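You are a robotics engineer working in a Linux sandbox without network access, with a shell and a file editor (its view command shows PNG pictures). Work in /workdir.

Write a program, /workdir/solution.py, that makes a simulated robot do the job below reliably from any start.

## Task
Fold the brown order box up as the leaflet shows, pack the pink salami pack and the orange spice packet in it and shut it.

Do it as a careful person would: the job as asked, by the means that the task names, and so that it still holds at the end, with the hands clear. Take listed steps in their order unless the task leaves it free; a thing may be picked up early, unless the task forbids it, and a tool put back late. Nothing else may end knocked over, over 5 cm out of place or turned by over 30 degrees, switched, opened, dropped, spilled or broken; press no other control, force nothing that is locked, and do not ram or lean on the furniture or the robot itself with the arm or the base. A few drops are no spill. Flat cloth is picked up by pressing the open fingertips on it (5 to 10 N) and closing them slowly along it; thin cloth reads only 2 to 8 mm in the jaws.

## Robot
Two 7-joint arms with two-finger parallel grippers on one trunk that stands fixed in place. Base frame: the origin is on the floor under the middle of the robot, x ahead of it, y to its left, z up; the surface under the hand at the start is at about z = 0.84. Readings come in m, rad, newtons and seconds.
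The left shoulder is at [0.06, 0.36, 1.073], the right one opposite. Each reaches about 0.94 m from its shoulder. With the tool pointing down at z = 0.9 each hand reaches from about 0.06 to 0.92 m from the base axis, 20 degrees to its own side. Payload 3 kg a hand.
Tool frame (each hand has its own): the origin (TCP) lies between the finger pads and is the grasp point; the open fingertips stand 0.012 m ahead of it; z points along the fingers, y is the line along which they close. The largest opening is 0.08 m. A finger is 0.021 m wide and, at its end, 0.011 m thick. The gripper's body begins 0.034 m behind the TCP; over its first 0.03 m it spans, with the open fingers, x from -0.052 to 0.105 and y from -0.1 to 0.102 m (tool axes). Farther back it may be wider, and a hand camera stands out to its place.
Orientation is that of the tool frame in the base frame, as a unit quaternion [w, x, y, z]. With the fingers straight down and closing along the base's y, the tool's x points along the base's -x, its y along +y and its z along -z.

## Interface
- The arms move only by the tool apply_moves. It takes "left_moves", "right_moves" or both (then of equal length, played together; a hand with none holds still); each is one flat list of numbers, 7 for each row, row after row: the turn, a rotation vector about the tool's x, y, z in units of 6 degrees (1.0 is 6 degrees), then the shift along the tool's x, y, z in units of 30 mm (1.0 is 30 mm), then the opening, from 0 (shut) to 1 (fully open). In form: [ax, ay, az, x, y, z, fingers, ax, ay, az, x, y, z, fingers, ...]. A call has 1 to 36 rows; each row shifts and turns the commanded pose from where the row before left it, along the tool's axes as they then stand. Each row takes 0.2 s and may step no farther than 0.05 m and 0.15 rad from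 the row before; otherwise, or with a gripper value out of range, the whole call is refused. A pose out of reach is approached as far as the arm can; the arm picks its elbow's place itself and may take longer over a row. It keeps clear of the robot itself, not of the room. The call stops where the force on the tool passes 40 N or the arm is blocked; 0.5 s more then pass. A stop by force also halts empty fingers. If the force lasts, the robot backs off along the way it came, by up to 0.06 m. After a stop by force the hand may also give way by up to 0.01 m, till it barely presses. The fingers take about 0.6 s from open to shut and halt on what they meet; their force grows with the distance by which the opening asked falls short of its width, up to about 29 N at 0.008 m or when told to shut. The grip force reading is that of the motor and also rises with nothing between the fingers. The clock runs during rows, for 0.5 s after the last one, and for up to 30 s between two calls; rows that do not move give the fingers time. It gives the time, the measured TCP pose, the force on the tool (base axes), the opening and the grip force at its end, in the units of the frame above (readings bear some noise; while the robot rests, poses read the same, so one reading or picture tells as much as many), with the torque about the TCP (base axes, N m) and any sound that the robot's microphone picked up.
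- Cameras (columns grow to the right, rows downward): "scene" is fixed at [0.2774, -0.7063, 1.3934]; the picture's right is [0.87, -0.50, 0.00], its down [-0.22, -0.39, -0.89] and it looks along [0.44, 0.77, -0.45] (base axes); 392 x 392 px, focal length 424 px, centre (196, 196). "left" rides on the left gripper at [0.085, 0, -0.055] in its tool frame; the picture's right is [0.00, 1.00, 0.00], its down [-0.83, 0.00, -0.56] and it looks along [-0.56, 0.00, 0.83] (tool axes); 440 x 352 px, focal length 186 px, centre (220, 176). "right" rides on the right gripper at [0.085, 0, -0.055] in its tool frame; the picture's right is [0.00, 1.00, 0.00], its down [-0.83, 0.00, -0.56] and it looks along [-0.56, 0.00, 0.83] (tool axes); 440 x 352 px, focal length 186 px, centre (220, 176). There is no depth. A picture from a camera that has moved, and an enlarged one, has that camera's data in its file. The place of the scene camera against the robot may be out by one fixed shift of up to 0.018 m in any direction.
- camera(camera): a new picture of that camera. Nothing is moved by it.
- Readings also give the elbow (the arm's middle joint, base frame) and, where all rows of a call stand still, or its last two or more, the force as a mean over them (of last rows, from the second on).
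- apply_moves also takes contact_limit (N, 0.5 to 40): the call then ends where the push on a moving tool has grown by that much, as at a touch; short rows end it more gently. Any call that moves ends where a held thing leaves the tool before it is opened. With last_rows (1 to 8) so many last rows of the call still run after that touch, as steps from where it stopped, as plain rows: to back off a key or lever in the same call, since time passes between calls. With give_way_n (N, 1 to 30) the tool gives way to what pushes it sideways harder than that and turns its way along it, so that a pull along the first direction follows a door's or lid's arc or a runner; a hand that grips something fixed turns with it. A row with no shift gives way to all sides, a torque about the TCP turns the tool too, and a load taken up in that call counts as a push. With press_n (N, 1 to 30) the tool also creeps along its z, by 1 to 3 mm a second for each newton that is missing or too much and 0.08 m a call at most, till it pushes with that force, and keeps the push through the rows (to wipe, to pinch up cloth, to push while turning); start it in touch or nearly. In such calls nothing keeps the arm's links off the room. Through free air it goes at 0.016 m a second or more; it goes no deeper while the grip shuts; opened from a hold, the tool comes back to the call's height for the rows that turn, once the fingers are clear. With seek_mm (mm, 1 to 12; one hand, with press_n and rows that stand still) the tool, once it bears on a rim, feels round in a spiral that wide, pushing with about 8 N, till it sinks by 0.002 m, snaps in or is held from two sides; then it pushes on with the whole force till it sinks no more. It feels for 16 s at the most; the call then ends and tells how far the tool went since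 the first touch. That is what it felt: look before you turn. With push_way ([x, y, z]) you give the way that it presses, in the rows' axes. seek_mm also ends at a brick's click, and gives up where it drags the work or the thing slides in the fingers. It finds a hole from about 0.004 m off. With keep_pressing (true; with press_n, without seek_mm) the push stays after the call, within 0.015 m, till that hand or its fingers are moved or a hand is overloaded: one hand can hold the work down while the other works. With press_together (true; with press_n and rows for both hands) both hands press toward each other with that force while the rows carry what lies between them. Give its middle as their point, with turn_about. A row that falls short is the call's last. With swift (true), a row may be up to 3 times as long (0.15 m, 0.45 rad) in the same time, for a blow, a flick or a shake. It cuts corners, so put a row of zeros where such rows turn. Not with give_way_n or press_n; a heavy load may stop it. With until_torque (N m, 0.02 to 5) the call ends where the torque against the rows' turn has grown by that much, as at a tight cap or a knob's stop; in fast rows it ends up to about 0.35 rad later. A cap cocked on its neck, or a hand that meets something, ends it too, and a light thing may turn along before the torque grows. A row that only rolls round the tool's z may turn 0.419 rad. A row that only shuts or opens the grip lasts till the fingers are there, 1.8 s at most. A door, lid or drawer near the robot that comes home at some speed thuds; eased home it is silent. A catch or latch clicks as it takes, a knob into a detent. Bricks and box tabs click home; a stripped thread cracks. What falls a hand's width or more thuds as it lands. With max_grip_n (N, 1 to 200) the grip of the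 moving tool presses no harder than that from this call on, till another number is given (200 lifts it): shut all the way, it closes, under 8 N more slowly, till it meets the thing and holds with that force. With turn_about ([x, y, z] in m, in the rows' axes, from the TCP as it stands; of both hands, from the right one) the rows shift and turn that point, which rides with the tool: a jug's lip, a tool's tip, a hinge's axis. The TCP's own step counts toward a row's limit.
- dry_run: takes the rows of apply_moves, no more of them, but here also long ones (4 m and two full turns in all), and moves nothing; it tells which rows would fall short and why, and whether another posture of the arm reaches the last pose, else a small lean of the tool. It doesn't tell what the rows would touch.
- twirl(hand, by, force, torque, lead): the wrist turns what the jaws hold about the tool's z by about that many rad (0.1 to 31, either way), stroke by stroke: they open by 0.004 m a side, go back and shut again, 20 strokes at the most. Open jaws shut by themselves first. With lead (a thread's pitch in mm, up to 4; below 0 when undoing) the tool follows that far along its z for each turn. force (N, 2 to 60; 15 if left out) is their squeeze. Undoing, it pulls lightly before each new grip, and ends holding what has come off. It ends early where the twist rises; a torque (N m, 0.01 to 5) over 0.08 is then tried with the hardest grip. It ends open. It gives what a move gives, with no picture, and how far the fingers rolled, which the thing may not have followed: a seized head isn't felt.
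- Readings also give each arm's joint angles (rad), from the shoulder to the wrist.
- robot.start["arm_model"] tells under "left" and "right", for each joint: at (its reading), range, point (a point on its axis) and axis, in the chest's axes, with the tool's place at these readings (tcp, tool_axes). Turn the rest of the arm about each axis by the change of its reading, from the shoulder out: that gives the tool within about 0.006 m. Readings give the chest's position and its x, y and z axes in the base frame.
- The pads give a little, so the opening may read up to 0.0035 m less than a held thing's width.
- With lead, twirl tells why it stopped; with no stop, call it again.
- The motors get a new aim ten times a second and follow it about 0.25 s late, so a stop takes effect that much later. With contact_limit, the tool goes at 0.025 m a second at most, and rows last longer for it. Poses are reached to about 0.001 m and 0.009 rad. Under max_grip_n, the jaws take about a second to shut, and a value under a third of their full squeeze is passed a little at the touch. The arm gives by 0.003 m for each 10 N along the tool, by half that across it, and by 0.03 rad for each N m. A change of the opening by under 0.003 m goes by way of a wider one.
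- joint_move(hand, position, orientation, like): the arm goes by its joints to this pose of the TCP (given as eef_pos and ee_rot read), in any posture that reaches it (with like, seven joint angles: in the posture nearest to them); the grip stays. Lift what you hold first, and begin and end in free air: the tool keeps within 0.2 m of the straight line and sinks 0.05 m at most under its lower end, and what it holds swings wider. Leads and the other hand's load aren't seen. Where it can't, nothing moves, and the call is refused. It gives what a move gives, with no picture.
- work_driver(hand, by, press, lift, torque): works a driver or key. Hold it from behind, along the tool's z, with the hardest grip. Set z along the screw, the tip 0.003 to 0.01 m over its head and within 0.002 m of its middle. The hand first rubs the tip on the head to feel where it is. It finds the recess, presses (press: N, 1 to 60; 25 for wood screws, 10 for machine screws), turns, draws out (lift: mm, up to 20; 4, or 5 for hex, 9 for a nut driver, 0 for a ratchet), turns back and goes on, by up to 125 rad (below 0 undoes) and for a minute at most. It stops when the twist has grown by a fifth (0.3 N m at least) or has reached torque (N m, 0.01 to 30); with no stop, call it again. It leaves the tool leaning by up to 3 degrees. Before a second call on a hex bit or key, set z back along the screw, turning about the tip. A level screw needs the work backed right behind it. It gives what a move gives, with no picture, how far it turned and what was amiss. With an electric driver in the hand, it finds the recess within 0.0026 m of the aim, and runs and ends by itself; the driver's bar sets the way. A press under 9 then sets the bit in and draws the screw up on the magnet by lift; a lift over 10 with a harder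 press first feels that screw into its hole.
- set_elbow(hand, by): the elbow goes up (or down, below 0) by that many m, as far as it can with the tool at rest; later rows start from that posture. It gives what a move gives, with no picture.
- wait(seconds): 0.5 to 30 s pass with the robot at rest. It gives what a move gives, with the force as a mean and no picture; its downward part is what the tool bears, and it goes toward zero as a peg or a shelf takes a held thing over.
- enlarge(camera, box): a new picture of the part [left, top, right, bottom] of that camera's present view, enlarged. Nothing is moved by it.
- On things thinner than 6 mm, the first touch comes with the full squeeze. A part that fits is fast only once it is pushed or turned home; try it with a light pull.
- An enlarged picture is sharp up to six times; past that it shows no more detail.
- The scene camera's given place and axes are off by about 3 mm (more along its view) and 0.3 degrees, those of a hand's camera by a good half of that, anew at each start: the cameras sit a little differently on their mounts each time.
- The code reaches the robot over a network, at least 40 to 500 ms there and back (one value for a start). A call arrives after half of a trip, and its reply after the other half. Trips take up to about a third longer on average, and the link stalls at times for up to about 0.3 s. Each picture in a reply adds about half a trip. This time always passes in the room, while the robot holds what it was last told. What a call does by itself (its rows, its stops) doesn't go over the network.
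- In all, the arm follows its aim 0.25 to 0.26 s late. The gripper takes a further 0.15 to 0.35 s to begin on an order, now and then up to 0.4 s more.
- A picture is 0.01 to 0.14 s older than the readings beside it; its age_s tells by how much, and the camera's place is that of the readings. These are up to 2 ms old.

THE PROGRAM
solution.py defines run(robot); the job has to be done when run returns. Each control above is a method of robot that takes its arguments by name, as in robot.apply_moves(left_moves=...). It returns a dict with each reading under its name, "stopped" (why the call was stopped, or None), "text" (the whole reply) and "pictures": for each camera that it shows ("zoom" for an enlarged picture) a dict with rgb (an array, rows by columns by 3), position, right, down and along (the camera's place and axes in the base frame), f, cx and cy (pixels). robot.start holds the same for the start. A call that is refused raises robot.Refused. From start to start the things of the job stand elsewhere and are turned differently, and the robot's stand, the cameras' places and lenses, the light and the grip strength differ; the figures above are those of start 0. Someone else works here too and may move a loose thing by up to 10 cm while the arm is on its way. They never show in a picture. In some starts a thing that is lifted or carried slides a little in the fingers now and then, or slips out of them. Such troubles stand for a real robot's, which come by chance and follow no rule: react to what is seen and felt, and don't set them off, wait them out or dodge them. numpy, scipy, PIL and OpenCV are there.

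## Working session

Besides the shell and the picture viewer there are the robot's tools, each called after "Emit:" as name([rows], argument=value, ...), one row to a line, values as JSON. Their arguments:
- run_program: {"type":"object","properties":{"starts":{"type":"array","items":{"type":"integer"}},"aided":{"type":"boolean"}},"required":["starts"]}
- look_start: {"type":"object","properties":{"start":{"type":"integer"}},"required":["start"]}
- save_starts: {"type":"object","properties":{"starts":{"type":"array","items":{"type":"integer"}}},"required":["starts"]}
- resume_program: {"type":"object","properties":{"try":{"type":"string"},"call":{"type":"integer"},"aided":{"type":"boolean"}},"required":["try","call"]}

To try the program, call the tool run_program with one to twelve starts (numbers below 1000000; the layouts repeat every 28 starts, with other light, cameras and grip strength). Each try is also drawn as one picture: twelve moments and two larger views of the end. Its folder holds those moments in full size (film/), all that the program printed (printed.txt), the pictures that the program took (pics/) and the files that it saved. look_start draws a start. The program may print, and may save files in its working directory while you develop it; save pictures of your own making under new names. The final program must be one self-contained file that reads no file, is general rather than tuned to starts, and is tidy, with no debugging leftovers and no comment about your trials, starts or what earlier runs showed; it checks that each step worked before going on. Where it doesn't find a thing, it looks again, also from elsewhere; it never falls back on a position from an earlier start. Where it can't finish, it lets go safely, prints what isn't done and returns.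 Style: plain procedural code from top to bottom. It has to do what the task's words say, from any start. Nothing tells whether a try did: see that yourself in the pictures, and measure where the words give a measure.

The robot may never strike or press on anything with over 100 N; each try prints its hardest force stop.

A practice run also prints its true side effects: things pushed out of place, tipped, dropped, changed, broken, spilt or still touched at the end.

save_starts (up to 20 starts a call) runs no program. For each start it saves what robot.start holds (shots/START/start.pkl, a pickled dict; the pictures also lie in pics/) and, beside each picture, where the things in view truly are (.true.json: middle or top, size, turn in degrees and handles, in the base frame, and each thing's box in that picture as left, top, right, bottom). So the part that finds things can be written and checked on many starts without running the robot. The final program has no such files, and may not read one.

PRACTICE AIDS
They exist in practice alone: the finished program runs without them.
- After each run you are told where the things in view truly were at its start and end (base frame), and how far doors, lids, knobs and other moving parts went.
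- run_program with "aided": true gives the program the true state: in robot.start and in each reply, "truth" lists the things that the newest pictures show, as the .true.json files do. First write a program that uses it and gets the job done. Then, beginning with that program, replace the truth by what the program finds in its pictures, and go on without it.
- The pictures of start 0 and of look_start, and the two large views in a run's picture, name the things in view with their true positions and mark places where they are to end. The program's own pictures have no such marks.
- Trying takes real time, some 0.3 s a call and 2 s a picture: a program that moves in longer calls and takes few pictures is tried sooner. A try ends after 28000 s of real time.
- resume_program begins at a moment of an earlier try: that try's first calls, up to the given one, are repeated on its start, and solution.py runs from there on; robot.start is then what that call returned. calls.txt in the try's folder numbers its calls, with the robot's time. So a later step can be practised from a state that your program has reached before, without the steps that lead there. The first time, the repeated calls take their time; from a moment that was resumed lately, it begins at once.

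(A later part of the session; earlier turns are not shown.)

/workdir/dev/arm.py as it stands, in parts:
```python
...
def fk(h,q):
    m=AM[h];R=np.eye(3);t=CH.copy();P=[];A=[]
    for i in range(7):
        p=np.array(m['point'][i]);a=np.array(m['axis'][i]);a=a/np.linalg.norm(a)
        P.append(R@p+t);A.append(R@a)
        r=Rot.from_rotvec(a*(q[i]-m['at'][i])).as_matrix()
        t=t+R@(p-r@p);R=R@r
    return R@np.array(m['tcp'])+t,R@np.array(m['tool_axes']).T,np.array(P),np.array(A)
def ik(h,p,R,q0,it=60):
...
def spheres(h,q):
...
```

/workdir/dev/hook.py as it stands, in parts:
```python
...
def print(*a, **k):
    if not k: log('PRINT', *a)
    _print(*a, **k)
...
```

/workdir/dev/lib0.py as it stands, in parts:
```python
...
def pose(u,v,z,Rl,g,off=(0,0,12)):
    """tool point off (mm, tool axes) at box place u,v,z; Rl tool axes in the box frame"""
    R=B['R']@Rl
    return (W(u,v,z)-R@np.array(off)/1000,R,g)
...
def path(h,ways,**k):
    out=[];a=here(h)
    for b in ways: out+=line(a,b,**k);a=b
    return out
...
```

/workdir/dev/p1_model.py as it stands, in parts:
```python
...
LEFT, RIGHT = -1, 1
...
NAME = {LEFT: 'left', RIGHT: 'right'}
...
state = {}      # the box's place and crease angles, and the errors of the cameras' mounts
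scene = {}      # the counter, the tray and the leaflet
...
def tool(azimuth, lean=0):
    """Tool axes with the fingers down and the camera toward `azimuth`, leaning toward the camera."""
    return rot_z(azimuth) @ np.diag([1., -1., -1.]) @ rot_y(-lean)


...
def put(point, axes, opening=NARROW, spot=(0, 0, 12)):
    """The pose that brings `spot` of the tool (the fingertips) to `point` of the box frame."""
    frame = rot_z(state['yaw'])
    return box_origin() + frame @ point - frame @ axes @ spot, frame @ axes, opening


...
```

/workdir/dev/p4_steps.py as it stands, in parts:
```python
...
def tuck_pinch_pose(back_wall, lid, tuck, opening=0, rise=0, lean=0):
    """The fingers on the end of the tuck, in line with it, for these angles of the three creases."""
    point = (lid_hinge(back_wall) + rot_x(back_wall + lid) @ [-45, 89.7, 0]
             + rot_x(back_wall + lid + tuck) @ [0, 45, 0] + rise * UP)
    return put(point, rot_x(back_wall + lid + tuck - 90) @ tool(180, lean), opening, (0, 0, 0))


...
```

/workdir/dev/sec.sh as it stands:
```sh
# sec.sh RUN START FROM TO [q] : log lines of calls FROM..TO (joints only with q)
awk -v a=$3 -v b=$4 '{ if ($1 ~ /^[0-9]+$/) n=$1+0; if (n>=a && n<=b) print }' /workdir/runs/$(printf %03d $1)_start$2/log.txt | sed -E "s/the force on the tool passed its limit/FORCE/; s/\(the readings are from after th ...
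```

```bash
cd /workdir; for s in 0 8 22 7; do echo "# $s"; sed -n '/== build_left_side/,$p' runs/063_start$s/log.txt | grep -E "fold_back_ear|raise_side|FIT" | head -13 | tail -10 | sed -E 's/ q[-0-9.,]+ / /; s/ cov.*\|\|/ ||/' | cut -c1-130; done
```

```text
# 0
 471 fold_back_ear:973 L -163,24,41.0 F-1,0,-0 w79.9 | FW=88 BW=82 LFE=-11 LBE=51 | box 1,-1,-1
 473 fold_back_ear:975 L -94,31,38.9 F-1,-1,-0 w63.7 | FW=87 BW=82 LFE=-11 LBE=159 | box 2,1,-2
 475 fold_back_ear:976 L -138,27,41.0 F1,-1,4 w64.0 | FW=87 BW=82 LFE=-11 LBE=79 | box 2,0,-1
 477 fold_back_ear:977 L -151,20,97.9 F0,0,0 w63.9 | FW=88 BW=82 LFE=-11 LBE=65 | box 2,-0,-1
 FIT20 l 577,182,-88.0 FW=89 BW=83 L=-47 LFE=87 LBE=80 || err 2.1,-0.5,1.0 LBE+15
 513 raise_side:1012 L -176,-23,21.4 F1,1,0 w80.0 | FW=88 BW=82 LFE=86 LBE=65 LWT=14 LIW=4 | box -0,-2,-1
 515 raise_side:1014 L -65,-24,119.2 F0,-0,-1 w39.4 | FW=88 BW=82 L=-47 LFE=86 LBE=66 LOW=5 LWT=16 | box -1,-2,-1
 517 raise_side:1016 L -26,-22,80.7 F-0,-0,0 w35.5 | FW=88 BW=82 L=-47 LFE=86 LBE=66 LOW=5 LWT=16 | box -1,-2,-1
 519 raise_side:1017 L -141,-22,106.5 F-1,-0,-0 w39.1 | FW=88 BW=82 LFE=86 LBE=66 LOW=5 LWT=16 LIW=2 | box -1,-2,-1
 FIT21 l 576,182,-88.2 FW=88 BW=82 L=-48 LFE=85 LBE=80 LOW=-5 LWT=34 || err 1.7,0.1,0.8 LOW-10
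# 8
 477 fold_back_ear:973 L -162,24,38.4 F-1,-0,-0 w80.0 | FW=88 BW=83 LFE=-8 LBE=52 | box 1,-1,-0
 479 fold_back_ear:975 L -92,31,36.3 F-0,-1,0 w63.8 | FW=87 BW=83 LFE=-8 LBE=158 | box 3,1,-1
 481 fold_back_ear:976 L -136,27,40.3 F0,-4,6 w64.0 | FW=87 BW=82 LFE=-8 LBE=86 | box 3,2,-1
 483 fold_back_ear:977 L -150,20,96.6 F-0,-0,1 w63.9 | FW=87 BW=82 LFE=-8 LBE=66 | box 3,1,-0
 FIT21 l 577,217,-88.5 FW=88 BW=83 L=-48 TF=-2 LFE=84 LBE=80 || err 1.8,0.6,0.5 LFE-5 LBE+14
 521 raise_side:1012 L -174,-23,18.8 F-1,-0,-0 w80.0 | FW=88 BW=82 LBE=66 LWT=15 LIW=3 | box 1,-2,-0
 523 raise_side:1014 L -64,-23,118.4 F0,0,0 w39.7 | FW=88 BW=82 L=-49 LBE=66 LOW=5 LWT=18 | box 1,-2,-0
 525 raise_side:1016 L -25,-23,78.1 F-0,-0,1 w35.8 | FW=88 BW=82 L=-49 LBE=66 LOW=5 LWT=18 | box 1,-2,-0
 527 raise_side:1017 L -139,-23,105.8 F0,-1,-0 w39.8 | FW=88 BW=82 LBE=66 LOW=5 LWT=18 LIW=1 | box 1,-2,-0
 FIT22 l 576,217,-88.4 FW=88 BW=82 L=-48 TF=-2 LFE=85 LBE=80 LOW=-4 LWT=33 || err 1.0,0.9,0.6 LOW-9
# 22
 550 fold_back_ear:973 L -165,27,40.1 F-1,0,1 w80.0 | FW=88 BW=84 LFE=-13 LBE=47 | box 1,2,0
 552 fold_back_ear:975 L -94,34,38.1 F-2,-1,0 w63.6 | FW=87 BW=84 LFE=-13 LBE=160 | box 3,4,-1
 554 fold_back_ear:976 L -140,30,37.2 F-0,0,-0 w64.0 | FW=87 BW=83 LFE=-13 LBE=86 | box 2,4,-1
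 556 fold_back_ear:977 L -150,24,97.3 F-0,0,0 w64.0 | FW=88 BW=83 LFE=-13 LBE=85 | box 2,3,0
 FIT23 l 576,217,-89.1 FW=88 BW=84 L=-50 TF=-2 LFE=86 LBE=80 || err 0.7,0.4,-0.1 LBE-4
 592 raise_side:1012 L -176,-23,19.1 F1,0,0 w79.9 | FW=88 BW=83 LFE=85 LBE=84 LWT=16 LIW=3 | box 1,-1,0
 594 raise_side:1014 L -65,-22,118.3 F-1,0,0 w40.4 | FW=88 BW=83 LBE=86 LOW=73 LWT=32 LIW=10 | box 1,-1,0
 596 raise_side:1016 L -26,-21,79.1 F-1,-1,1 w36.5 | FW=88 BW=83 L=-50 LOW=90 LWT=78 LIW=12 | box 1,-1,0
 598 raise_side:1017 L -141,-22,106.2 F-0,-1,0 w40.4 | FW=88 BW=83 LFE=85 LBE=85 LOW=46 LWT=38 LIW=3 | box 1,-1,0
 FIT24 l 578,218,-89.1 FW=87 BW=85 L=-51 TF=-2 LFE=85 LBE=80 LOW=48 LWT=37 || err 2.1,1.3,-0.1 
# 7
 473 fold_back_ear:973 L -164,26,39.9 F-0,-0,0 w79.9 | FW=88 BW=83 LFE=-10 LBE=50 | box -0,0,0
 475 fold_back_ear:975 L -95,34,37.7 F-1,-0,-0 w63.9 | FW=87 BW=82 LFE=-10 LBE=161 | box 2,3,-1
 477 fold_back_ear:976 L -139,29,37.9 F0,-0,0 w64.0 | FW=87 BW=82 LFE=-10 LBE=90 | box 1,2,-1
 479 fold_back_ear:977 L -153,22,96.4 F-0,0,-0 w63.7 | FW=87 BW=82 LFE=-10 LBE=83 | box 1,1,0
 FIT20 l 609,161,-89.2 FW=88 BW=81 L=-46 TF=-2 LFE=86 LBE=72 || err -0.2,0.7,-0.2 LBE-11
 515 raise_side:1012 L -175,-22,20.7 F0,0,0 w79.6 | FW=87 BW=82 LFE=84 LBE=83 LWT=15 LIW=2 | box 1,0,0
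 517 raise_side:1014 L -65,-23,119.4 F-0,-1,1 w39.9 | FW=87 BW=82 LBE=86 LOW=75 LWT=30 LIW=10 | box 1,0,0
 519 raise_side:1016 L -26,-23,80.8 F-1,0,2 w35.9 | FW=87 BW=82 L=-48 LOW=90 LWT=76 LIW=12 | box 1,0,0
 521 raise_side:1017 L -140,-23,105.4 F-0,-0,1 w40.0 | FW=87 BW=82 LFE=84 LBE=83 LOW=45 LWT=36 LIW=3 | box 1,0,0
 FIT21 l 611,162,-89.2 FW=87 BW=83 L=-46 TF=-4 LFE=85 LBE=80 LOW=43 LWT=43 || err 1.1,1.9,-0.2 LWT+7
```

```bash
cd /workdir; sh dev/sec.sh 63 22 172 200 | cut -c1-150; sh dev/sec.sh 63 22 644 662 q | cut -c1-150; sh dev/sec.sh 63 22 629 635 q | cut -c1-120;  sh dev/sec.sh 63 23 168 178 q | cut -c1-130; sh dev/sec.sh 63 8 257 270 | cut -c1-130; cat dev/chk.py | head -40
```

```text
 173 go_near:529 L -177,22,349.7 F0,-0,-1 w80.2 | BW=12 | box -0,1,-0
 FIT9 l 561,303,-51.0 BW=13 m0.34 || err -1.3,1.1,0.0 
 177 fold_back_wall:839 R -29,-9,21.7 F-1,1,-0 w4.5 | BW=11 | box 2,-5,1 tilt 11
 179 hold_base:787 R 61,6,7.4 F1,0,1 w4.5 | BW=11 | box 2,-6,1 !! ['stopped in row 7 (right hand): FORCE at 40 N 
 181 hold_base:787 R 60,9,10.3 F-1,0,-0 w4.5 | BW=11 | box 2,-5,1 tilt 4
 183 bear_down:492 R 60,9,7.0 F2,-5,18 w4.5 | BW=11 | box 2,-5,1
 185 fold_back_wall:843 L -43,222,53.7 F0,-0,-1 w80.2 | BW=11 | box 2,-5,1
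 187 fold_back_wall:844 L -46,217,24.7 F-0,-0,0 w80.2 | BW=11 | box 2,-5,1
 189 fold_back_wall:845 L -46,63,194.4 F1,-1,-0 w23.9 | BW=11 | box 1,-4,1
 191 fold_back_wall:846 L -46,40,188.4 F0,-0,0 w23.9 | BW=11 | box 1,-4,1
 193 fold_back_wall:847 L -46,21,182.7 F0,-0,-0 w23.9 | BW=11 | box 1,-4,1
 195 pinch:501 L -46,21,182.4 F-0,-0,-0 w0.0 | BW=11 | box 1,-4,1
PRINT raise_back_wall: the left hand did not get hold of the tuck
 197 ease_off:497 L -46,21,182.5 F-0,0,0 w0.0 | BW=11 | box 1,-4,1
 199 let_go:1413 L -46,21,182.4 F-0,0,0 w16.1 | BW=11 | box 1,-4,1
 644 fold_wing:1197 R 152,71,79.0 F0,-0,-0 w79.8 q-0.3,0.9,1.0,1.8,-0.0,0.4,-1.3 | FW=87 BW=84 | box 1,-1,0
 646 fold_wing:1198 R 113,71,69.6 F-0,-0,0 w79.8 q-0.2,1.0,1.0,1.7,-0.0,0.4,-1.2 | FW=87 BW=84 | box 1,-1,0
 648 fold_wing:1199 R 105,51,106.7 F0,1,0 w31.6 q-0.2,0.9,1.0,1.8,0.0,0.4,-1.2 | FW=87 BW=84 RW=10 | box 1,-0,0 tilt 1
 650 fold_wing:1201 R 106,62,107.3 F0,1,0 w23.5 q-0.3,1.0,1.1,1.7,0.1,0.6,-1.2 | FW=87 BW=84 RW=6 | box 1,-0,0
 652 pinch:501 R 106,62,107.6 F0,0,-0 w2.4 q-0.3,1.0,1.1,1.7,0.1,0.6,-1.2 | FW=87 BW=85 | box 1,0,0
 654 fold_wing:1203 R 78,55,121.3 F8,-4,6 w2.4 q0.4,0.7,0.5,1.5,-0.6,0.9,1.0 | FW=87 BW=84 L=-30 RW=84 | box 0,-1,-1 tilt 1
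 656 fold_wing:1204 R 79,57,120.8 F7,-2,7 w11.8 q0.4,0.7,0.4,1.5,-0.6,0.9,1.1 | FW=87 BW=84 L=-30 TF=-1 RW=79 | box 0,0,0 tilt 1
 658 fold_wing:1205 R 32,81,122.3 F2,-1,-0 w56.1 q0.2,0.9,0.7,1.4,-0.7,0.7,1.1 | FW=87 BW=84 L=-48 TF=-1 LWT=94 RW=128 | box -0,1,0 tilt 1
 660 fold_wing:1206 R 18,94,104.2 F1,-0,1 w56.1 q0.0,1.3,1.3,1.2,-1.4,1.1,1.2 | FW=87 BW=84 L=-58 TF=-1 RW=164 | box -0,1,0 !! ['right OOR: row 6 (row
PRINT prepare_right_wing: the right hand cannot reach its place
 662 ease_off:497 L -85,-12,16.5 F-2,-2,6 w8.9 q0.4,0.2,-0.3,2.4,0.1,0.5,0.1 | FW=87 BW=84 L=-59 TF=-1 RW=163
 630 hold_side_wall:1059 L -84,-12,16.7 F-1,-8,25 w8.9 q0.4,0.2,-0.3,2.4,0.1,0.5,0.0 | FW=87 BW=84 | box 1,-2,0
 632 bear_down:492 L -84,-12,16.7 F-0,-3,17 w8.9 q0.4,0.2,-0.3,2.4,0.1,0.5,0.0 | FW=87 BW=84 | box 1,-2,0
 634 ease_off:497 R 51,-51,38.0 F-4,5,1 w2.5 q0.1,0.8,0.8,1.9,-0.3,0.3,-0.7 | FW=87 BW=84 | box 1,-2,-1
 168 fold_back_wall:844 L -45,214,20.7 F-1,-1,0 w79.3 q-0.1,0.9,0.2,1.2,0.1,1.3,-0.7 | BW=10 LW=1 | box -0,-3,-0
 170 fold_back_wall:845 L -46,51,195.5 F-0,-0,1 w23.8 q-0.0,0.4,0.3,1.6,0.2,1.3,-0.5 | BW=77 L=10 TF=4 LW=1 | box -0,-4,1
 172 fold_back_wall:846 L -45,36,188.0 F-1,0,0 w23.8 q-0.0,0.4,0.3,1.6,0.2,1.3,-0.5 | BW=82 L=9 TF=4 LW=1 | box -0,-4,1
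 174 fold_back_wall:847 L -46,18,182.0 F-1,1,-0 w23.7 q0.2,0.3,0.2,1.9,-0.4,1.0,-0.0 | BW=89 L=8 TF=3 LW=1 | box -0,-4,1
 176 pinch:501 L -45,18,181.8 F1,2,1 w2.0 q0.2,0.3,0.2,1.9,-0.4,1.0,-0.0 | BW=92 L=8 TF=5 LW=1 | box -0,-3,1
 178 fold_back_wall:850 R 60,8,7.7 F-1,-1,3 w5.1 q0.2,0.8,0.3,1.6,-0.2,0.4,-0.3 | BW=92 L=8 TF=5 LW=1 | box -1,-3,-0 !! ['stopped 
PRINT raise_back_wall: the right hand was stopped: stopped in row 1 (left hand): the arm was blocked (hand on the other arm)
 257 fold_front_wall:927 L -34,-110,38.2 F-0,0,0 w3.3 | FW=45 BW=68 L=4 RBE=-1 RWT=1 | box 1,0,-1
 259 fold_front_wall:929 L -35,-25,40.5 F0,-2,2 w3.3 | FW=126 BW=68 L=4 LBE=-1 RFE=-9 RBE=-1 RWT=2 | box 0,5,-2
 261 fold_front_wall:929 L -35,-14,33.8 F-1,-10,16 w3.3 | FW=138 BW=68 L=4 LFE=-3 LBE=-1 RFE=-11 RBE=-1 RWT=2 | box 0,8,-3
 263 fold_front_wall:929 L -35,-8,33.3 F-1,-1,8 w2.9 | FW=139 BW=67 L=4 LFE=-8 LBE=-1 RFE=-8 RBE=-1 RWT=1 | box -0,13,-4 !! ['stop
 265 fold_front_wall:929 L -35,-5,28.8 F-0,-5,29 w3.2 | FW=146 BW=67 L=4 LFE=-17 LBE=-1 RFE=-17 RBE=-1 RWT=1 | box -0,13,-4
 267 fold_front_wall:929 L -35,-25,40.7 F-0,-1,1 w3.3 | FW=114 BW=66 LFE=-8 LBE=-1 RFE=-8 RBE=-1 RWT=1 | box 0,14,-4
 269 fold_front_wall:929 L -34,-65,52.0 F1,-0,0 w3.3 | FW=84 BW=66 LFE=-8 LBE=-1 RFE=-8 RBE=-1 RWT=1 | box 0,14,-4
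from arm import *
exec(open('/workdir/dev/lib0.py').read())
import cv2
def poly(pts,step=4):
    pts=np.array(pts,float);lo,hi=pts.min(0),pts.max(0)
    g=np.stack(np.meshgrid(np.arange(lo[0],hi[0],step),np.arange(lo[1],hi[1],step)),-1).reshape(-1,2)
    g=[p for p in g if cv2.pointPolygonTest(pts.astype('f4'),tuple(p),False)>0]
    for a,b in zip(pts,np.roll(pts,-1,0)): g+=list(np.linspace(a,b,int(np.linalg.norm(b-a)/2)+2))
    g=np.array(g);return np.c_[g,np.full(len(g),1.5)]
rect=lambda u0,u1,v0,v1:[(u0,v0),(u1,v0),(u1,v1),(u0,v1)]
EAR=[(85,49.5),(124,49.5),(127.5,53),(127.5,88.5),(102,103.5),(85,104.5)]
WING=[(77,109),(90,112),(100,117),(110,125),(120,136),(128,147),(128,172),(77,190)]
PAN={'base':(None,None,None,poly(rect(-88,88,-46,46))),
 'FW':('base',(0,-46.4),(-1,0),poly(rect(-85,85,-107.5,-46.4))),'BW':('base',(0,46.4),(1,0),poly(rect(-85,85,46.4,107.3))),
 'LID':('BW',(0,107.3),(1,0),poly(rect(-77,77,107.3,197))),'TF':('LID',(0,197),(1,0),poly([(-72,197),(72,197),(72,232),(66,245),(52,251),(-52,251),(-66,245),(-72,232)]))}
for n,s_ in (('L',-1),('R',1)):
    m=lambda P,t=1:poly([(s_*u,t*v) for u,v in P])
    PAN[n+'FE']=('FW',(s_*84.9,0),(0,-s_),m(EAR,-1));PAN[n+'BE']=('BW',(s_*84.9,0),(0,-s_),m(EAR));PAN[n+'LW']=('LID',(s_*77,0),(0,-s_),m(WING))
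    PAN[n+'OW']=('base',(s_*88.3,0),(0,-s_),m(rect(88.3,149.3,-48,48)));PAN[n+'WT']=(n+'OW',(s_*149.3,0),(0,-s_),m(rect(149.3,156.1,-44,44)));PAN[n+'IW']=(n+'WT',(s_*156.1,0),(0,-s_),m(rect(156.1,216,-43,43)))
def card(A):
    T={};out={}
    for n,(par,pv,ax,P) in PAN.items():
        if par is None: R,t=np.eye(3),np.zeros(3)
        else:
            r=Rot.from_rotvec(np.r_[ax,0]*np.radians(A.get(n,0))).as_matrix();p=np.r_[pv,1.5];R0,t0=T[par];R,t=R0@r,t0+R0@(p-r@p)
        T[n]=(R,t);out[n]=P@R.T+t
    return out
def parts(g):
    w=g*40;o={'body':(-22,22,-102,102,46,120),'bulge':(-31,31,-35,35,70,120),'block':(-52,-30,-25,25,52,95),'cam':(72,110,-15,15,60,97),'stalk':(30,80,-5,5,78,110),'wrist':(-44,44,-44,44,120,280)}
    for s_,n in ((1,'+'),(-1,'-')):
        f=lambda a,b:tuple(sorted((s_*(w+a),s_*(w+b))))
        o['pad'+n]=(-9,9,*f(0,14),0,19);o['mid'+n]=(-10,10,*f(8,21),19,31);o['up'+n]=(-10,10,*f(13,26),31,46)
    return o
def local(P,ps):
    q=(P-L(ps[0]))@(B['R'].T@ps[1]);return np.c_[q[:,:2],12-q[:,2]]
def bdist(q,b):
    b=np.array(b).reshape(3,2);d=np.maximum(b[:,0]-q,q-b[:,1]);return (np.linalg.norm(np.maximum(d,0),axis=1)+np.minimum(d.max(1),0)).min()
def surf(ps):
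    o={}
    for n,b in parts(ps[2]).items():
```

```bash
cd /workdir; cat > dev/two.py <<'E'
"""hand/arm clearance between the two arms"""
import glob,sys
sys.path.insert(0,'/workdir/dev')
exec(''.join(open(f).read()+'\n' for f in sorted(glob.glob('/workdir/dev/p[1-5]_*.py'))))
import arm
BOX={'body':(-22,22,-102,102,46,120),'block':(-52,-30,-25,25,52,95),'cam':(72,110,-15,15,60,97),'stalk':(30,80,-5,5,78,110)}
def cloud(h,q):
    tp,tR,_,_=arm.fk(h,q); P=[];N=[]
    for n,b in BOX.items():
        g=np.stack(np.meshgrid(*[np.linspace(b[2*i],b[2*i+1],max(2,int((b[2*i+1]-b[2*i])/10))) for i in range(3)]),-1).reshape(-1,3)
        g[:,2]=12-g[:,2]; P.append(np.c_[g@tR.T+tp*1000,np.zeros(len(g))]); N+=[n]*len(g)
    s=arm.spheres(h,q); P.append(s[:,:4]*1000); N+=[str(x) for x in s[:,4]]
    return np.vstack(P),N
def gap(ql,qr):
    (a,na),(b,nb)=cloud('left',ql),cloud('right',qr)
    d=np.linalg.norm(a[:,None,:3]-b[None,:,:3],axis=2)-a[:,None,3]-b[None,:,3]; i,j=np.unravel_index(d.argmin(),d.shape); return round(d[i,j]),na[i],nb[j]
def solve(hand,pose,q0):
    q,e=arm.ik(NAME[hand],pose[0]/1000,pose[1],q0); assert e<3e-3,e; return q
scene.update(height=840.,bearing=0.)
E
python3 - <<'E'
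exec(open('/workdir/dev/two.py').read())
for nm,(x,y,yaw),ql,qr in (('23',(665,66,-36),[0.2,0.3,0.2,1.9,-0.4,1.0,0],[0.2,0.8,0.3,1.6,-0.2,0.4,-0.3]),('23b',(665,66,-30),[0.2,0.3,0.2,1.9,-0.4,1.0,0],[0.2,0.8,0.3,1.6,-0.2,0.4,-0.3]),('14',(567,190,-52),[0.3,-0.2,-0.1,2.5,-0.3,0.7,-0.5],[0.3,0.7,0.4,1.7,-0.6,0.4,0.4])):
  state.update(x=x,y=y,yaw=yaw)
  for u,az,lean in ((60,-90,25),(66,-70,25),(70,-65,25),(70,-60,30)):
    R=solve(RIGHT,put([u,-6,3],tool(az,lean),4,(9,0,12)),qr)
    print(nm,u,az,lean,np.round(R,1),[gap(solve(LEFT,tuck_pinch_pose(90,12,4,24,lean=l),ql),R) for l in (0,12)])
E
```

```text
23 60 -90 25 [ 0.2  0.8  0.4  1.6 -0.2  0.4 -0.4] [(1, 'body', '5.7'), (1, 'body', '5.7')]
23 66 -70 25 [ 0.   0.9  0.6  1.5 -0.2  0.5 -0.8] [(-8, 'body', '5.7'), (-4, 'body', '5.7')]
23 70 -65 25 [-0.   0.9  0.6  1.5 -0.2  0.6 -0.9] [(-6, 'body', '5.7'), (1, 'body', '5.7')]
23 70 -60 30 [-0.1  1.   0.7  1.5 -0.2  0.6 -1. ] [(9, 'body', '5.7'), (16, 'body', '5.7')]
23b 60 -90 25 [ 0.1  0.9  0.5  1.6 -0.2  0.4 -0.5] [(-11, 'body', '5.7'), (-12, 'body', '5.7')]
23b 66 -70 25 [ 0.   0.9  0.6  1.5 -0.2  0.6 -0.9] [(-20, 'body', '5.7'), (-15, 'body', '5.7')]
23b 70 -65 25 [-0.   1.   0.6  1.4 -0.2  0.7 -1. ] [(-17, 'body', '5.7'), (-9, 'body', '5.7')]
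23b 70 -60 30 [-0.1  1.   0.7  1.4 -0.2  0.7 -1.1] [(-1, 'body', '5.7'), (7, 'body', '5.7')]
14 60 -90 25 [ 0.4  0.7  0.3  1.7 -0.7  0.3  0.6] [(38, 'body', '7.0'), (46, 'body', '7.0')]
14 66 -70 25 [ 0.2  0.8  0.5  1.7 -0.6  0.3  0.1] [(65, 'block', '7.0'), (74, 'block', '7.0')]
14 70 -65 25 [ 0.2  0.8  0.6  1.7 -0.6  0.4 -0.1] [(71, 'block', '7.0'), (81, 'block', '7.0')]
14 70 -60 30 [ 0.1  0.9  0.7  1.7 -0.6  0.3 -0.2] [(79, 'body', 'body'), (85, 'body', 'body')]
```

```bash
cd /workdir/dev; wc -l p*.py; cat p1_model.py
```

```text
  196 p1_model.py
  192 p2_vision.py
  275 p3_motion.py
  506 p4_steps.py
  280 p5_lid.py
 1449 total
"""Fold the order box, pack the salami and the spice packet in it, and shut it.

Lengths are in mm, angles in degrees, forces in N. The box frame has its origin on the counter
under the middle of the box's base; u runs to the right, v toward the lid and z up. A hand pose
is (place, axes, opening) in the robot's base frame.
"""
import re
from contextlib import suppress

import cv2
import numpy as np
from scipy.spatial.transform import Rotation

LEFT, RIGHT = -1, 1
BOTH = (LEFT, RIGHT)
NAME = {LEFT: 'left', RIGHT: 'right'}
SHOULDER = {LEFT: np.array([60., 360.]), RIGHT: np.array([60., -360.])}
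SHOULDER_HEIGHT = 1073.
CAMERA_PLACE = np.array([85., 0., -55.])
UP = np.array([0., 0., 1.])
CARD = 3.0
NARROW = 4      # the opening of fingers that push as one
FLANK = 13      # how far their outer faces then are from the middle
PACKETS = {'salami pack': (110, 48), 'spice packet': (85, 46)}
PACKET_TOP = 21

# For pushing the flat blank, places in the plane are complex numbers.
BLANK_MIDDLE, BLANK_RADIUS = 50j, 120.      # of the blank's friction on the counter
PUSH_EDGES, PUSH_WAYS = np.array([(side * u + v * 1j, side * du + dv * 1j) for side in BOTH for u, v, du, dv in (
    (40, 251, 0, -1), (72, 215, -1, 0), (128, 160, -1, 0), (108, 179, -0.33, -0.94), (127.5, -72, -1, 0),
    (65, -107.5, 0, 1), (216, -24, -1, 0), (216, 24, -1, 0), (198, 42, 0, -1), (198, -42, 0, 1),
    (160, 44, 0, -1), (160, -44, 0, 1))]).T
PUSH_LENGTHS = np.array([0, 6, 12, 20, 30, 45, 60, 80, 100, 125, 150])

state = {}      # the box's place and crease angles, and the errors of the cameras' mounts
scene = {}      # the counter, the tray and the leaflet
reading = {}    # the robot's newest readings
aim = {}        # the pose that each hand was last told to take
sounds = []     # all that the microphone has heard
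done = set()    # the parts of the job that have been checked


class Failed(Exception):
    """A step did not have the effect that it should."""


def require(condition, trouble):
    if not condition:
        raise Failed(trouble)


# ---------------------------------------------------------------- geometry

def cos(angle):
    return np.cos(np.radians(angle))


def sin(angle):
    return np.sin(np.radians(angle))


def unit(angle):
    return np.exp(1j * np.radians(angle))


def bearing(vector):
    return np.degrees(np.arctan2(vector[1], vector[0]))


def turned(spin):
    """The rotation matrix of a rotation vector."""
    return cv2.Rodrigues(np.radians(np.array(spin, float)))[0]


def rot_x(angle):
    return turned([angle, 0, 0])


def rot_y(angle):
    return turned([0, angle, 0])


def rot_z(angle):
    return turned([0, 0, angle])


def spin_between(axes, other_axes):
    return Rotation.from_matrix(axes.T @ other_axes).as_rotvec(degrees=True)


def tool(azimuth, lean=0):
    """Tool axes with the fingers down and the camera toward `azimuth`, leaning toward the camera."""
    return rot_z(azimuth) @ np.diag([1., -1., -1.]) @ rot_y(-lean)


def box_origin():
    return np.array([state['x'], state['y'], scene['height']])


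def to_box(point):
    return (point - box_origin()) @ rot_z(state['yaw'])


def put(point, axes, opening=NARROW, spot=(0, 0, 12)):
    """The pose that brings `spot` of the tool (the fingertips) to `point` of the box frame."""
    frame = rot_z(state['yaw'])
    return box_origin() + frame @ point - frame @ axes @ spot, frame @ axes, opening


def backed_off(pose, distance, rise=0):
    place, axes, opening = pose
    return place - distance * axes[:, 2] + rise * UP, axes, opening


def shifted(hand, shift):
    """The hand's present aim, shifted along the box's axes."""
    place, axes, opening = aim[hand]
    return place + rot_z(state['yaw']) @ shift, axes, opening


# ---------------------------------------------------------------- the box

def mirrored(half):
    return half + [(-u, v) for u, v in half[::-1]]


def make_panels():
    """For each panel of the blank: its parent, a point and the axis of its crease, and its outline."""
    ear = [(85, 49.5), (124, 49.5), (127.5, 53), (127.5, 88.5), (102, 103.5), (85, 104.5)]
    wing = [(77, 109), (90, 112), (100, 117), (110, 125), (120, 136), (128, 147), (128, 172), (77, 190)]
    tuck = [(72, 197), (72, 229), (70.3, 237.4), (65.6, 244.6), (58.4, 249.3), (50, 251)]
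    inner = [(156.1, 44), (216, 41.5), (216, 10), (219, 9), (219, -9), (216, -10), (216, -41.5), (156.1, -44)]
    panels = {
        'base': (None, (0, 0), (0, 0), mirrored([(88.3, -46.4), (88.3, 46.4)])),
        'front wall': ('base', (0, -46.4), (-1, 0), mirrored([(85, -46.4), (85, -107.5), (12, -107.5), (7, -100)])),
        'back wall': ('base', (0, 46.4), (1, 0), mirrored([(85, 46.4), (85, 107.3)])),
        'lid': ('back wall', (0, 107.3), (1, 0), mirrored([(77, 107.3), (77, 197)])),
        'tuck': ('lid', (0, 197), (1, 0), mirrored(tuck))}
    for side in BOTH:
        for name, parent, crease, outline in (
                ('front ear', 'front wall', 84.9, [(u, -v) for u, v in ear]),
                ('back ear', 'back wall', 84.9, ear),
                ('wing', 'lid', 77, wing),
                ('outer wall', 'base', 88.3, [(88.3, 48), (149.3, 48), (149.3, -48), (88.3, -48)]),
                ('wall top', ('outer wall', side), 149.3, [(149.3, 48), (156.1, 44), (156.1, -44), (149.3, -48)]),
                ('inner wall', ('wall top', side), 156.1, inner)):
            panels[name, side] = (parent, (side * crease, 0), (0, -side), [(side * u, v) for u, v in outline])
    return panels


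def make_rim():
    """Points along all panels' outlines: their panel's number, their place and the outline's direction."""
    numbers, places, directions = [], [], []
    for number, (_, _, _, outline) in enumerate(PANELS.values()):
        corners = np.c_[outline, np.zeros(len(outline))]
        for start, end in zip(corners, np.roll(corners, -1, 0)):
            length = np.linalg.norm(end - start)
            for along in np.arange(2.5, length - 2, 4):
                numbers.append(number)
                places.append(start + (end - start) * along / length)
                directions.append((end - start) / length)
    return np.array(numbers), np.array(places), np.array(directions)


PANELS = make_panels()
CREASES = [name for name in PANELS if name != 'base']
RIM_PANEL, RIM_PLACE, RIM_DIRECTION = make_rim()


def panel_frames(guess):
    """For each panel the rotation and the shift that take points of the flat blank into the base frame."""
    frames = {'base': (rot_z(guess['yaw']), np.array([guess['x'], guess['y'], scene['height']]))}
    for name in CREASES:
        parent, crease, axis, _ = PANELS[name]
        axes, origin = frames[parent]
        fold = turned(guess[name] * np.array([*axis, 0]))
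        pivot = np.array([*crease, CARD / 2])
        frames[name] = (axes @ fold, origin + axes @ (pivot - fold @ pivot))
    return frames


def card_point(name, u, v):
    """Where a point of a panel now is, in the box frame."""
    axes, origin = panel_frames(state)[name]
    return to_box(origin + axes @ [u, v, CARD / 2])


def lid_elevation():
    """The angle at which the lid rises from straight back: 90 when upright, 180 when shut."""
    return state['back wall'] + state['lid']


def lid_hinge(back_wall):
    return np.array([0, 46.4 + 61 * cos(back_wall), 1.5 + 61 * sin(back_wall)])
```

```bash
cd /workdir/dev; cat p3_motion.py
```

```text
# ---------------------------------------------------------------- moving the hands

def note(reply):
    """Keep a reply's readings and sounds."""
    for hand in BOTH:
        name = NAME[hand]
        if name + '_eef_pos' in reply:
            w, x, y, z = reply[name + '_ee_rot']
            reading[hand] = {'place': np.array(reply[name + '_eef_pos']) * 1000,
                             'axes': Rotation.from_quat([x, y, z, w]).as_matrix(),
                             'opening': reply[name + '_gripper_width'] * 1000,
                             'joints': reply.get(name + '_joint angles'),
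                             'force': np.array(reply.get(name + '_mean force', reply[name + '_ft_force']))}
    sounds.extend(line for line in reply['text'].split('\n') if line.startswith('heard'))
    return reply


def resync(hand):
    """Take the hand's aim from its readings; under load the arm stands short of its aim."""
    now = reading[hand]
    give = now['force'] * [0.15, 0.15, 0.4] if np.linalg.norm(now['force']) > 3 else 0
    aim[hand] = (now['place'] - give, now['axes'], aim[hand][2])


def move(robot, hand, *poses, step=30, swing=7, slack=12, again=True, **options):
    """Take a hand through poses, in straight rows of at most `step` mm and `swing` degrees.

    With a contact limit among the options, it tells whether the hand touched something.
    After a mere jolt it goes on once, more slowly.
    """
    rows, goals = [], []
    for number, (place, axes, opening) in enumerate(poses):
        start, start_axes, _ = aim[hand]
        spin = spin_between(start_axes, axes)
        count = int(np.ceil(max(1, np.linalg.norm(place - start) / step, np.linalg.norm(spin) / swing)))
        for k in range(count):
            shift = (place - start) / count @ start_axes @ turned(spin * k / count)
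            rows.append([*spin / count / 6, *shift / 30, opening / 80])
            goals.append(number)
        aim[hand] = (place, axes, opening)
    for first in range(0, len(rows), 36):
        numbers = [float(number) for row in rows[first:first + 36] for number in row]
        reply = note(robot.apply_moves(**{NAME[hand] + '_moves': numbers}, **options))
        if reply['stopped']:
            break
    miss = np.linalg.norm(reading[hand]['place'] - aim[hand][0])
    short = 'out of reach' in reply['text']
    if reply['stopped'] or short:
        resync(hand)
    elif 'press_n' in options:
        axes = aim[hand][1]
        resync(hand)
        aim[hand] = (aim[hand][0], axes, aim[hand][2])
    if reply['stopped'] and 'contact_limit' in options:
        return True
    jolt = re.search(r'row (\d+).* limit at 4[01] N', reply['stopped'] or '')
    if jolt and again:
        rest = poses[goals[first + int(jolt[1]) - 1]:]
        return move(robot, hand, *rest, step=step / 2, swing=swing, slack=slack, again=False, **options)
    require(not reply['stopped'], f"the {NAME[hand]} hand was stopped: {reply['stopped']}")
    require(not short or miss < slack, f'the {NAME[hand]} hand cannot reach its place')
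    return False


def sink_to(robot, hand, pose):
    """Come down to a pose just over the counter, in steps that take out what the arm misses it by."""
    for _ in range(4):
        resync(hand)
        above = reading[hand]['place'][2] - pose[0][2]
        if above < 0.45:
            break
        move(robot, hand, backed_off(pose, 0, 0.3 * above - 0.2))


def swing_to(robot, hand, pose, posture):
    """Go to a pose by the joints, in the arm's posture that is nearest to the given one."""
    x, y, z, w = Rotation.from_matrix(pose[1]).as_quat().tolist()
    note(robot.joint_move(hand=NAME[hand], position=(pose[0] / 1000).tolist(), orientation=[w, x, y, z], like=posture))
    resync(hand)


def grip(robot, hand, opening, **options):
    move(robot, hand, (*aim[hand][:2], opening), **options)


def push(robot, hand, force, way, *poses, **options):
    """Run through poses, or stand, while pushing steadily along `way` of the box frame."""
    way = (rot_z(state['yaw']) @ way @ aim[hand][1]).tolist()
    move(robot, hand, *(poses or [aim[hand]] * 8), press_n=force, push_way=way, **options)


def push_till_felt(robot, hand, force, way, **options):
    for _ in range(4):
        push(robot, hand, force, way, **options)
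        if -reading[hand]['force'] @ rot_z(state['yaw']) @ way > 0.6 * force:
            return
    raise Failed(f'the {NAME[hand]} hand did not meet the card')


def bear_down(robot, hand, force):
    """Press down, and keep pressing while the other hand works."""
    push_till_felt(robot, hand, force, -UP, keep_pressing=True)


def ease_off(robot, hand):
    resync(hand)
    move(robot, hand, (reading[hand]['place'], *aim[hand][1:]))


def pinch(robot, hand, what):
    grip(robot, hand, 0, max_grip_n=200)
    require(0.8 < reading[hand]['opening'] < 6, f'the {NAME[hand]} hand did not get hold of the {what}')


def carry(robot, hand, goal):
    """Slide the box, which the hand holds, to a goal (x, y, yaw) on the counter."""
    place, axes, opening = aim[hand]
    point, axes = to_box(place), rot_z(-state['yaw']) @ axes
    state.update(zip(('x', 'y', 'yaw'), goal))
    move(robot, hand, put(point, axes, opening, (0, 0, 0)), step=10, swing=3.5)


# ---------------------------------------------------------------- looking

def view_pose(target, azimuth, distance, height):
    """The pose whose camera has `target` in the clear part of its picture, from that side and height."""
    eye = target + [distance * cos(azimuth), distance * sin(azimuth), height]
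    axes = tool(azimuth, bearing([height, distance]) - 20)
    return eye - axes @ CAMERA_PLACE, axes, 80


def go_near(robot, hand, pose):
    """Take a free hand to a high pose, or as near to it as the arm reaches with ease, in a plain posture."""
    place, axes, opening = pose
    across, aside, along = (place - [*SHOULDER[hand], SHOULDER_HEIGHT]) @ axes - [0, 0, 210]
    too_far = max(0, np.hypot(np.hypot(across, aside) - 88, along) - 660)
    inward = axes @ [across, aside, along] / np.linalg.norm([across, aside, along]) * [1, 1, 0]
    resync(hand)
    move(robot, hand, (place - too_far * inward, axes, opening), step=45, swing=8, slack=60)
    joints = reading[hand]['joints']
    if abs(joints[0]) > 0.6 or abs(joints[2]) > 1.5 or joints[5] < 0.3:
        with suppress(robot.Refused):
            swing_to(robot, hand, aim[hand], [0, 0.2, 0.3 * hand, joints[3], 0, 1.2, 0])


def take_view(robot, hand, pose=None):
    if pose is not None:
        go_near(robot, hand, pose)
    return make_view(note(robot.camera(camera=NAME[hand]))['pictures'][NAME[hand]], hand)


def watch_pose(hand):
    """Where a hand waits, high on its own side of the box, with the whole box in sight."""
    return view_pose(put([0, 20, 60], np.eye(3), spot=(0, 0, 0))[0], state['yaw'] + 90 - 90 * hand, 280, 320)


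def park(robot, hand):
    """Take a hand out of the other one's way, to before its own shoulder."""
    go_near(robot, hand, (np.array([*SHOULDER[hand] * [1, 1.45] + [370, 0], scene['height'] + 300]), tool(180), 80))


def look(robot, hands, expected=None):
    """Withdraw the given hands and measure the box with their cameras."""
    fit_box([take_view(robot, hand, watch_pose(hand)) for hand in hands], expected or {})


def blank_middle():
    return put([0, BLANK_MIDDLE.imag, 0], np.eye(3), spot=(0, 0, 0))[0]


def look_at_blank(robot):
    views = [take_view(robot, LEFT, view_pose(blank_middle(), 180 + scene['bearing'], 150, 380))]
    search_place(views, range(-60, 61, 6))
    fit_box(views, {})


def find_blank(robot):
    """Find the flat blank: from where the hands stand, else from above several places."""
    tries = [(LEFT, None), (RIGHT, None)]
    tries += [(LEFT, view_pose(np.array([x, y, scene['height']]), 180, 150, 400))
              for x, y in ((650, 250), (650, 0), (600, 500), (350, 650))]
    for hand, pose in tries:
        try:
            views = [take_view(robot, hand, pose)]
            search_place(views, range(-180, 180, 8))
            fit_edges(views, {'x': 30, 'y': 30, 'yaw': 10})
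            if covered(views) > 0.85:
                return
        except Failed:
            continue
    raise Failed('the flat box was not found')


def search_packet(robot, name):
    """Find a packet from above: where it was last seen, else about the right of the box."""
    places = [scene[name]] if name in scene else []
    places += [box_origin()[:2] + rot_z(scene['bearing'])[:2, :2] @ shift
               for shift in ((0, -380), (0, -520), (0, -220), (0, -80))]
    for place in places:
        view = take_view(robot, RIGHT, view_pose(np.array([*place, scene['height']]), 200, 60, 320))
        found = find_packet(view, name, *PACKETS[name])
        if found:
            scene[name] = found[0]
            return found
    raise Failed(f'the {name} was not found')


def feel_counter_top(robot):
    axes = rot_z(-state['yaw']) @ tool(180)
    move(robot, LEFT, put([-30, 0, 60], axes), put([-30, 0, 15], axes), step=45)
    push_till_felt(robot, LEFT, 6, -UP)
    scene['height'] = reading[LEFT]['place'][2] - 12 - CARD
    move(robot, LEFT, shifted(LEFT, [0, 0, 100]))


def feel_counter_edge(robot, hand, target):
    """Where the counter's edge crosses the line from the robot to a place on the counter."""
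    way = np.array([*target, 0]) / np.linalg.norm(target)
    axes = tool(bearing(-way))
    start = way * max(440, np.linalg.norm(target) - 260) + (scene['height'] + 12) * UP
    move(robot, hand, (start + 110 * UP, axes, NARROW), (start + 15 * UP, axes, NARROW), step=45)
    require(not move(robot, hand, (start - 10 * UP, axes, NARROW), contact_limit=8), 'the counter is too near')
    require(move(robot, hand, (start - 10 * UP + 220 * way, axes, NARROW), contact_limit=8), 'the counter is too far')
    push_till_felt(robot, hand, 5, way @ rot_z(state['yaw']))
    touch = reading[hand]['place'] + 8 * way
    move(robot, hand, (touch - 30 * way, axes, NARROW), (touch - 30 * way + 200 * UP, axes, NARROW), step=45)
    return touch[:2]


def find_leaflet(robot, tray):
    """The near left corner of the leaflet, which stands behind the tray and is known by its brown drawings."""
    frame = rot_z(scene['bearing'])
    view = take_view(robot, RIGHT, view_pose(np.array([*tray, scene['height']]) + frame @ [90, 30, 0], 180, 170, 330))
    box_mask = cv2.dilate(silhouette(view, state), np.ones((11, 11), np.uint8))
    drawings = [unproject(view, pixels, 0) @ frame for pixels in blobs(view['card'] & ~box_mask, 150)]
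    low = [p for p in drawings if 230 < p[:, 0].min() - scene['edge'] < 340 and p[:, 1].max() < scene['tray'][1] + 330]
    if not low:
        return np.array([scene['edge'] + 240, scene['tray'][1] + 300])
    leftmost = max(low, key=lambda p: p[:, 1].max())
    return np.array([leftmost[:, 0].min() - 35, leftmost[:, 1].max() + 25])


def survey(robot):
    """Find the blank, the packets on their tray, the counter's top and edge, and the leaflet."""
    find_blank(robot)
    for name, size in PACKETS.items():
        found = find_packet(take_view(robot, RIGHT), name, *size)
        scene[name] = found[0] if found else search_packet(robot, name)[0]
    tray = np.mean([scene[name] for name in PACKETS], axis=0)
    park(robot, RIGHT)
    look_at_blank(robot)
    feel_counter_top(robot)
    left = feel_counter_edge(robot, LEFT, 0.8 * box_origin()[:2] + 0.2 * tray)
    park(robot, LEFT)
    right = feel_counter_edge(robot, RIGHT, tray)
    scene['bearing'] = bearing(left - right) - 90
    frame = rot_z(scene['bearing'])[:2, :2]
    scene['edge'], scene['tray'] = left @ frame[:, 0], tray @ frame
    scene['leaflet'] = find_leaflet(robot, tray)
    park(robot, RIGHT)


def calibrate(robot):
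    """Measure how the cameras sit on the hands, from views of the flat blank from several sides."""
    views = []
    for hand, distance, azimuths in ((RIGHT, 230, (215, 255, 295)), (LEFT, 150, (225, 160, 95))):
        park(robot, -hand)
        for azimuth in azimuths:
            views.append(take_view(robot, hand, view_pose(blank_middle(), azimuth + scene['bearing'], distance, 330)))
    go_near(robot, LEFT, watch_pose(LEFT))
    mounts = {('mount', hand, k): 2.5 if k < 3 else 0.3 for hand in BOTH for k in range(6)}
    fit_edges(views, {'x': 20, 'y': 20, 'yaw': 10, 'blur': 1, **mounts})
    require(covered(views) > 0.8, 'the flat box does not look as it should')
```

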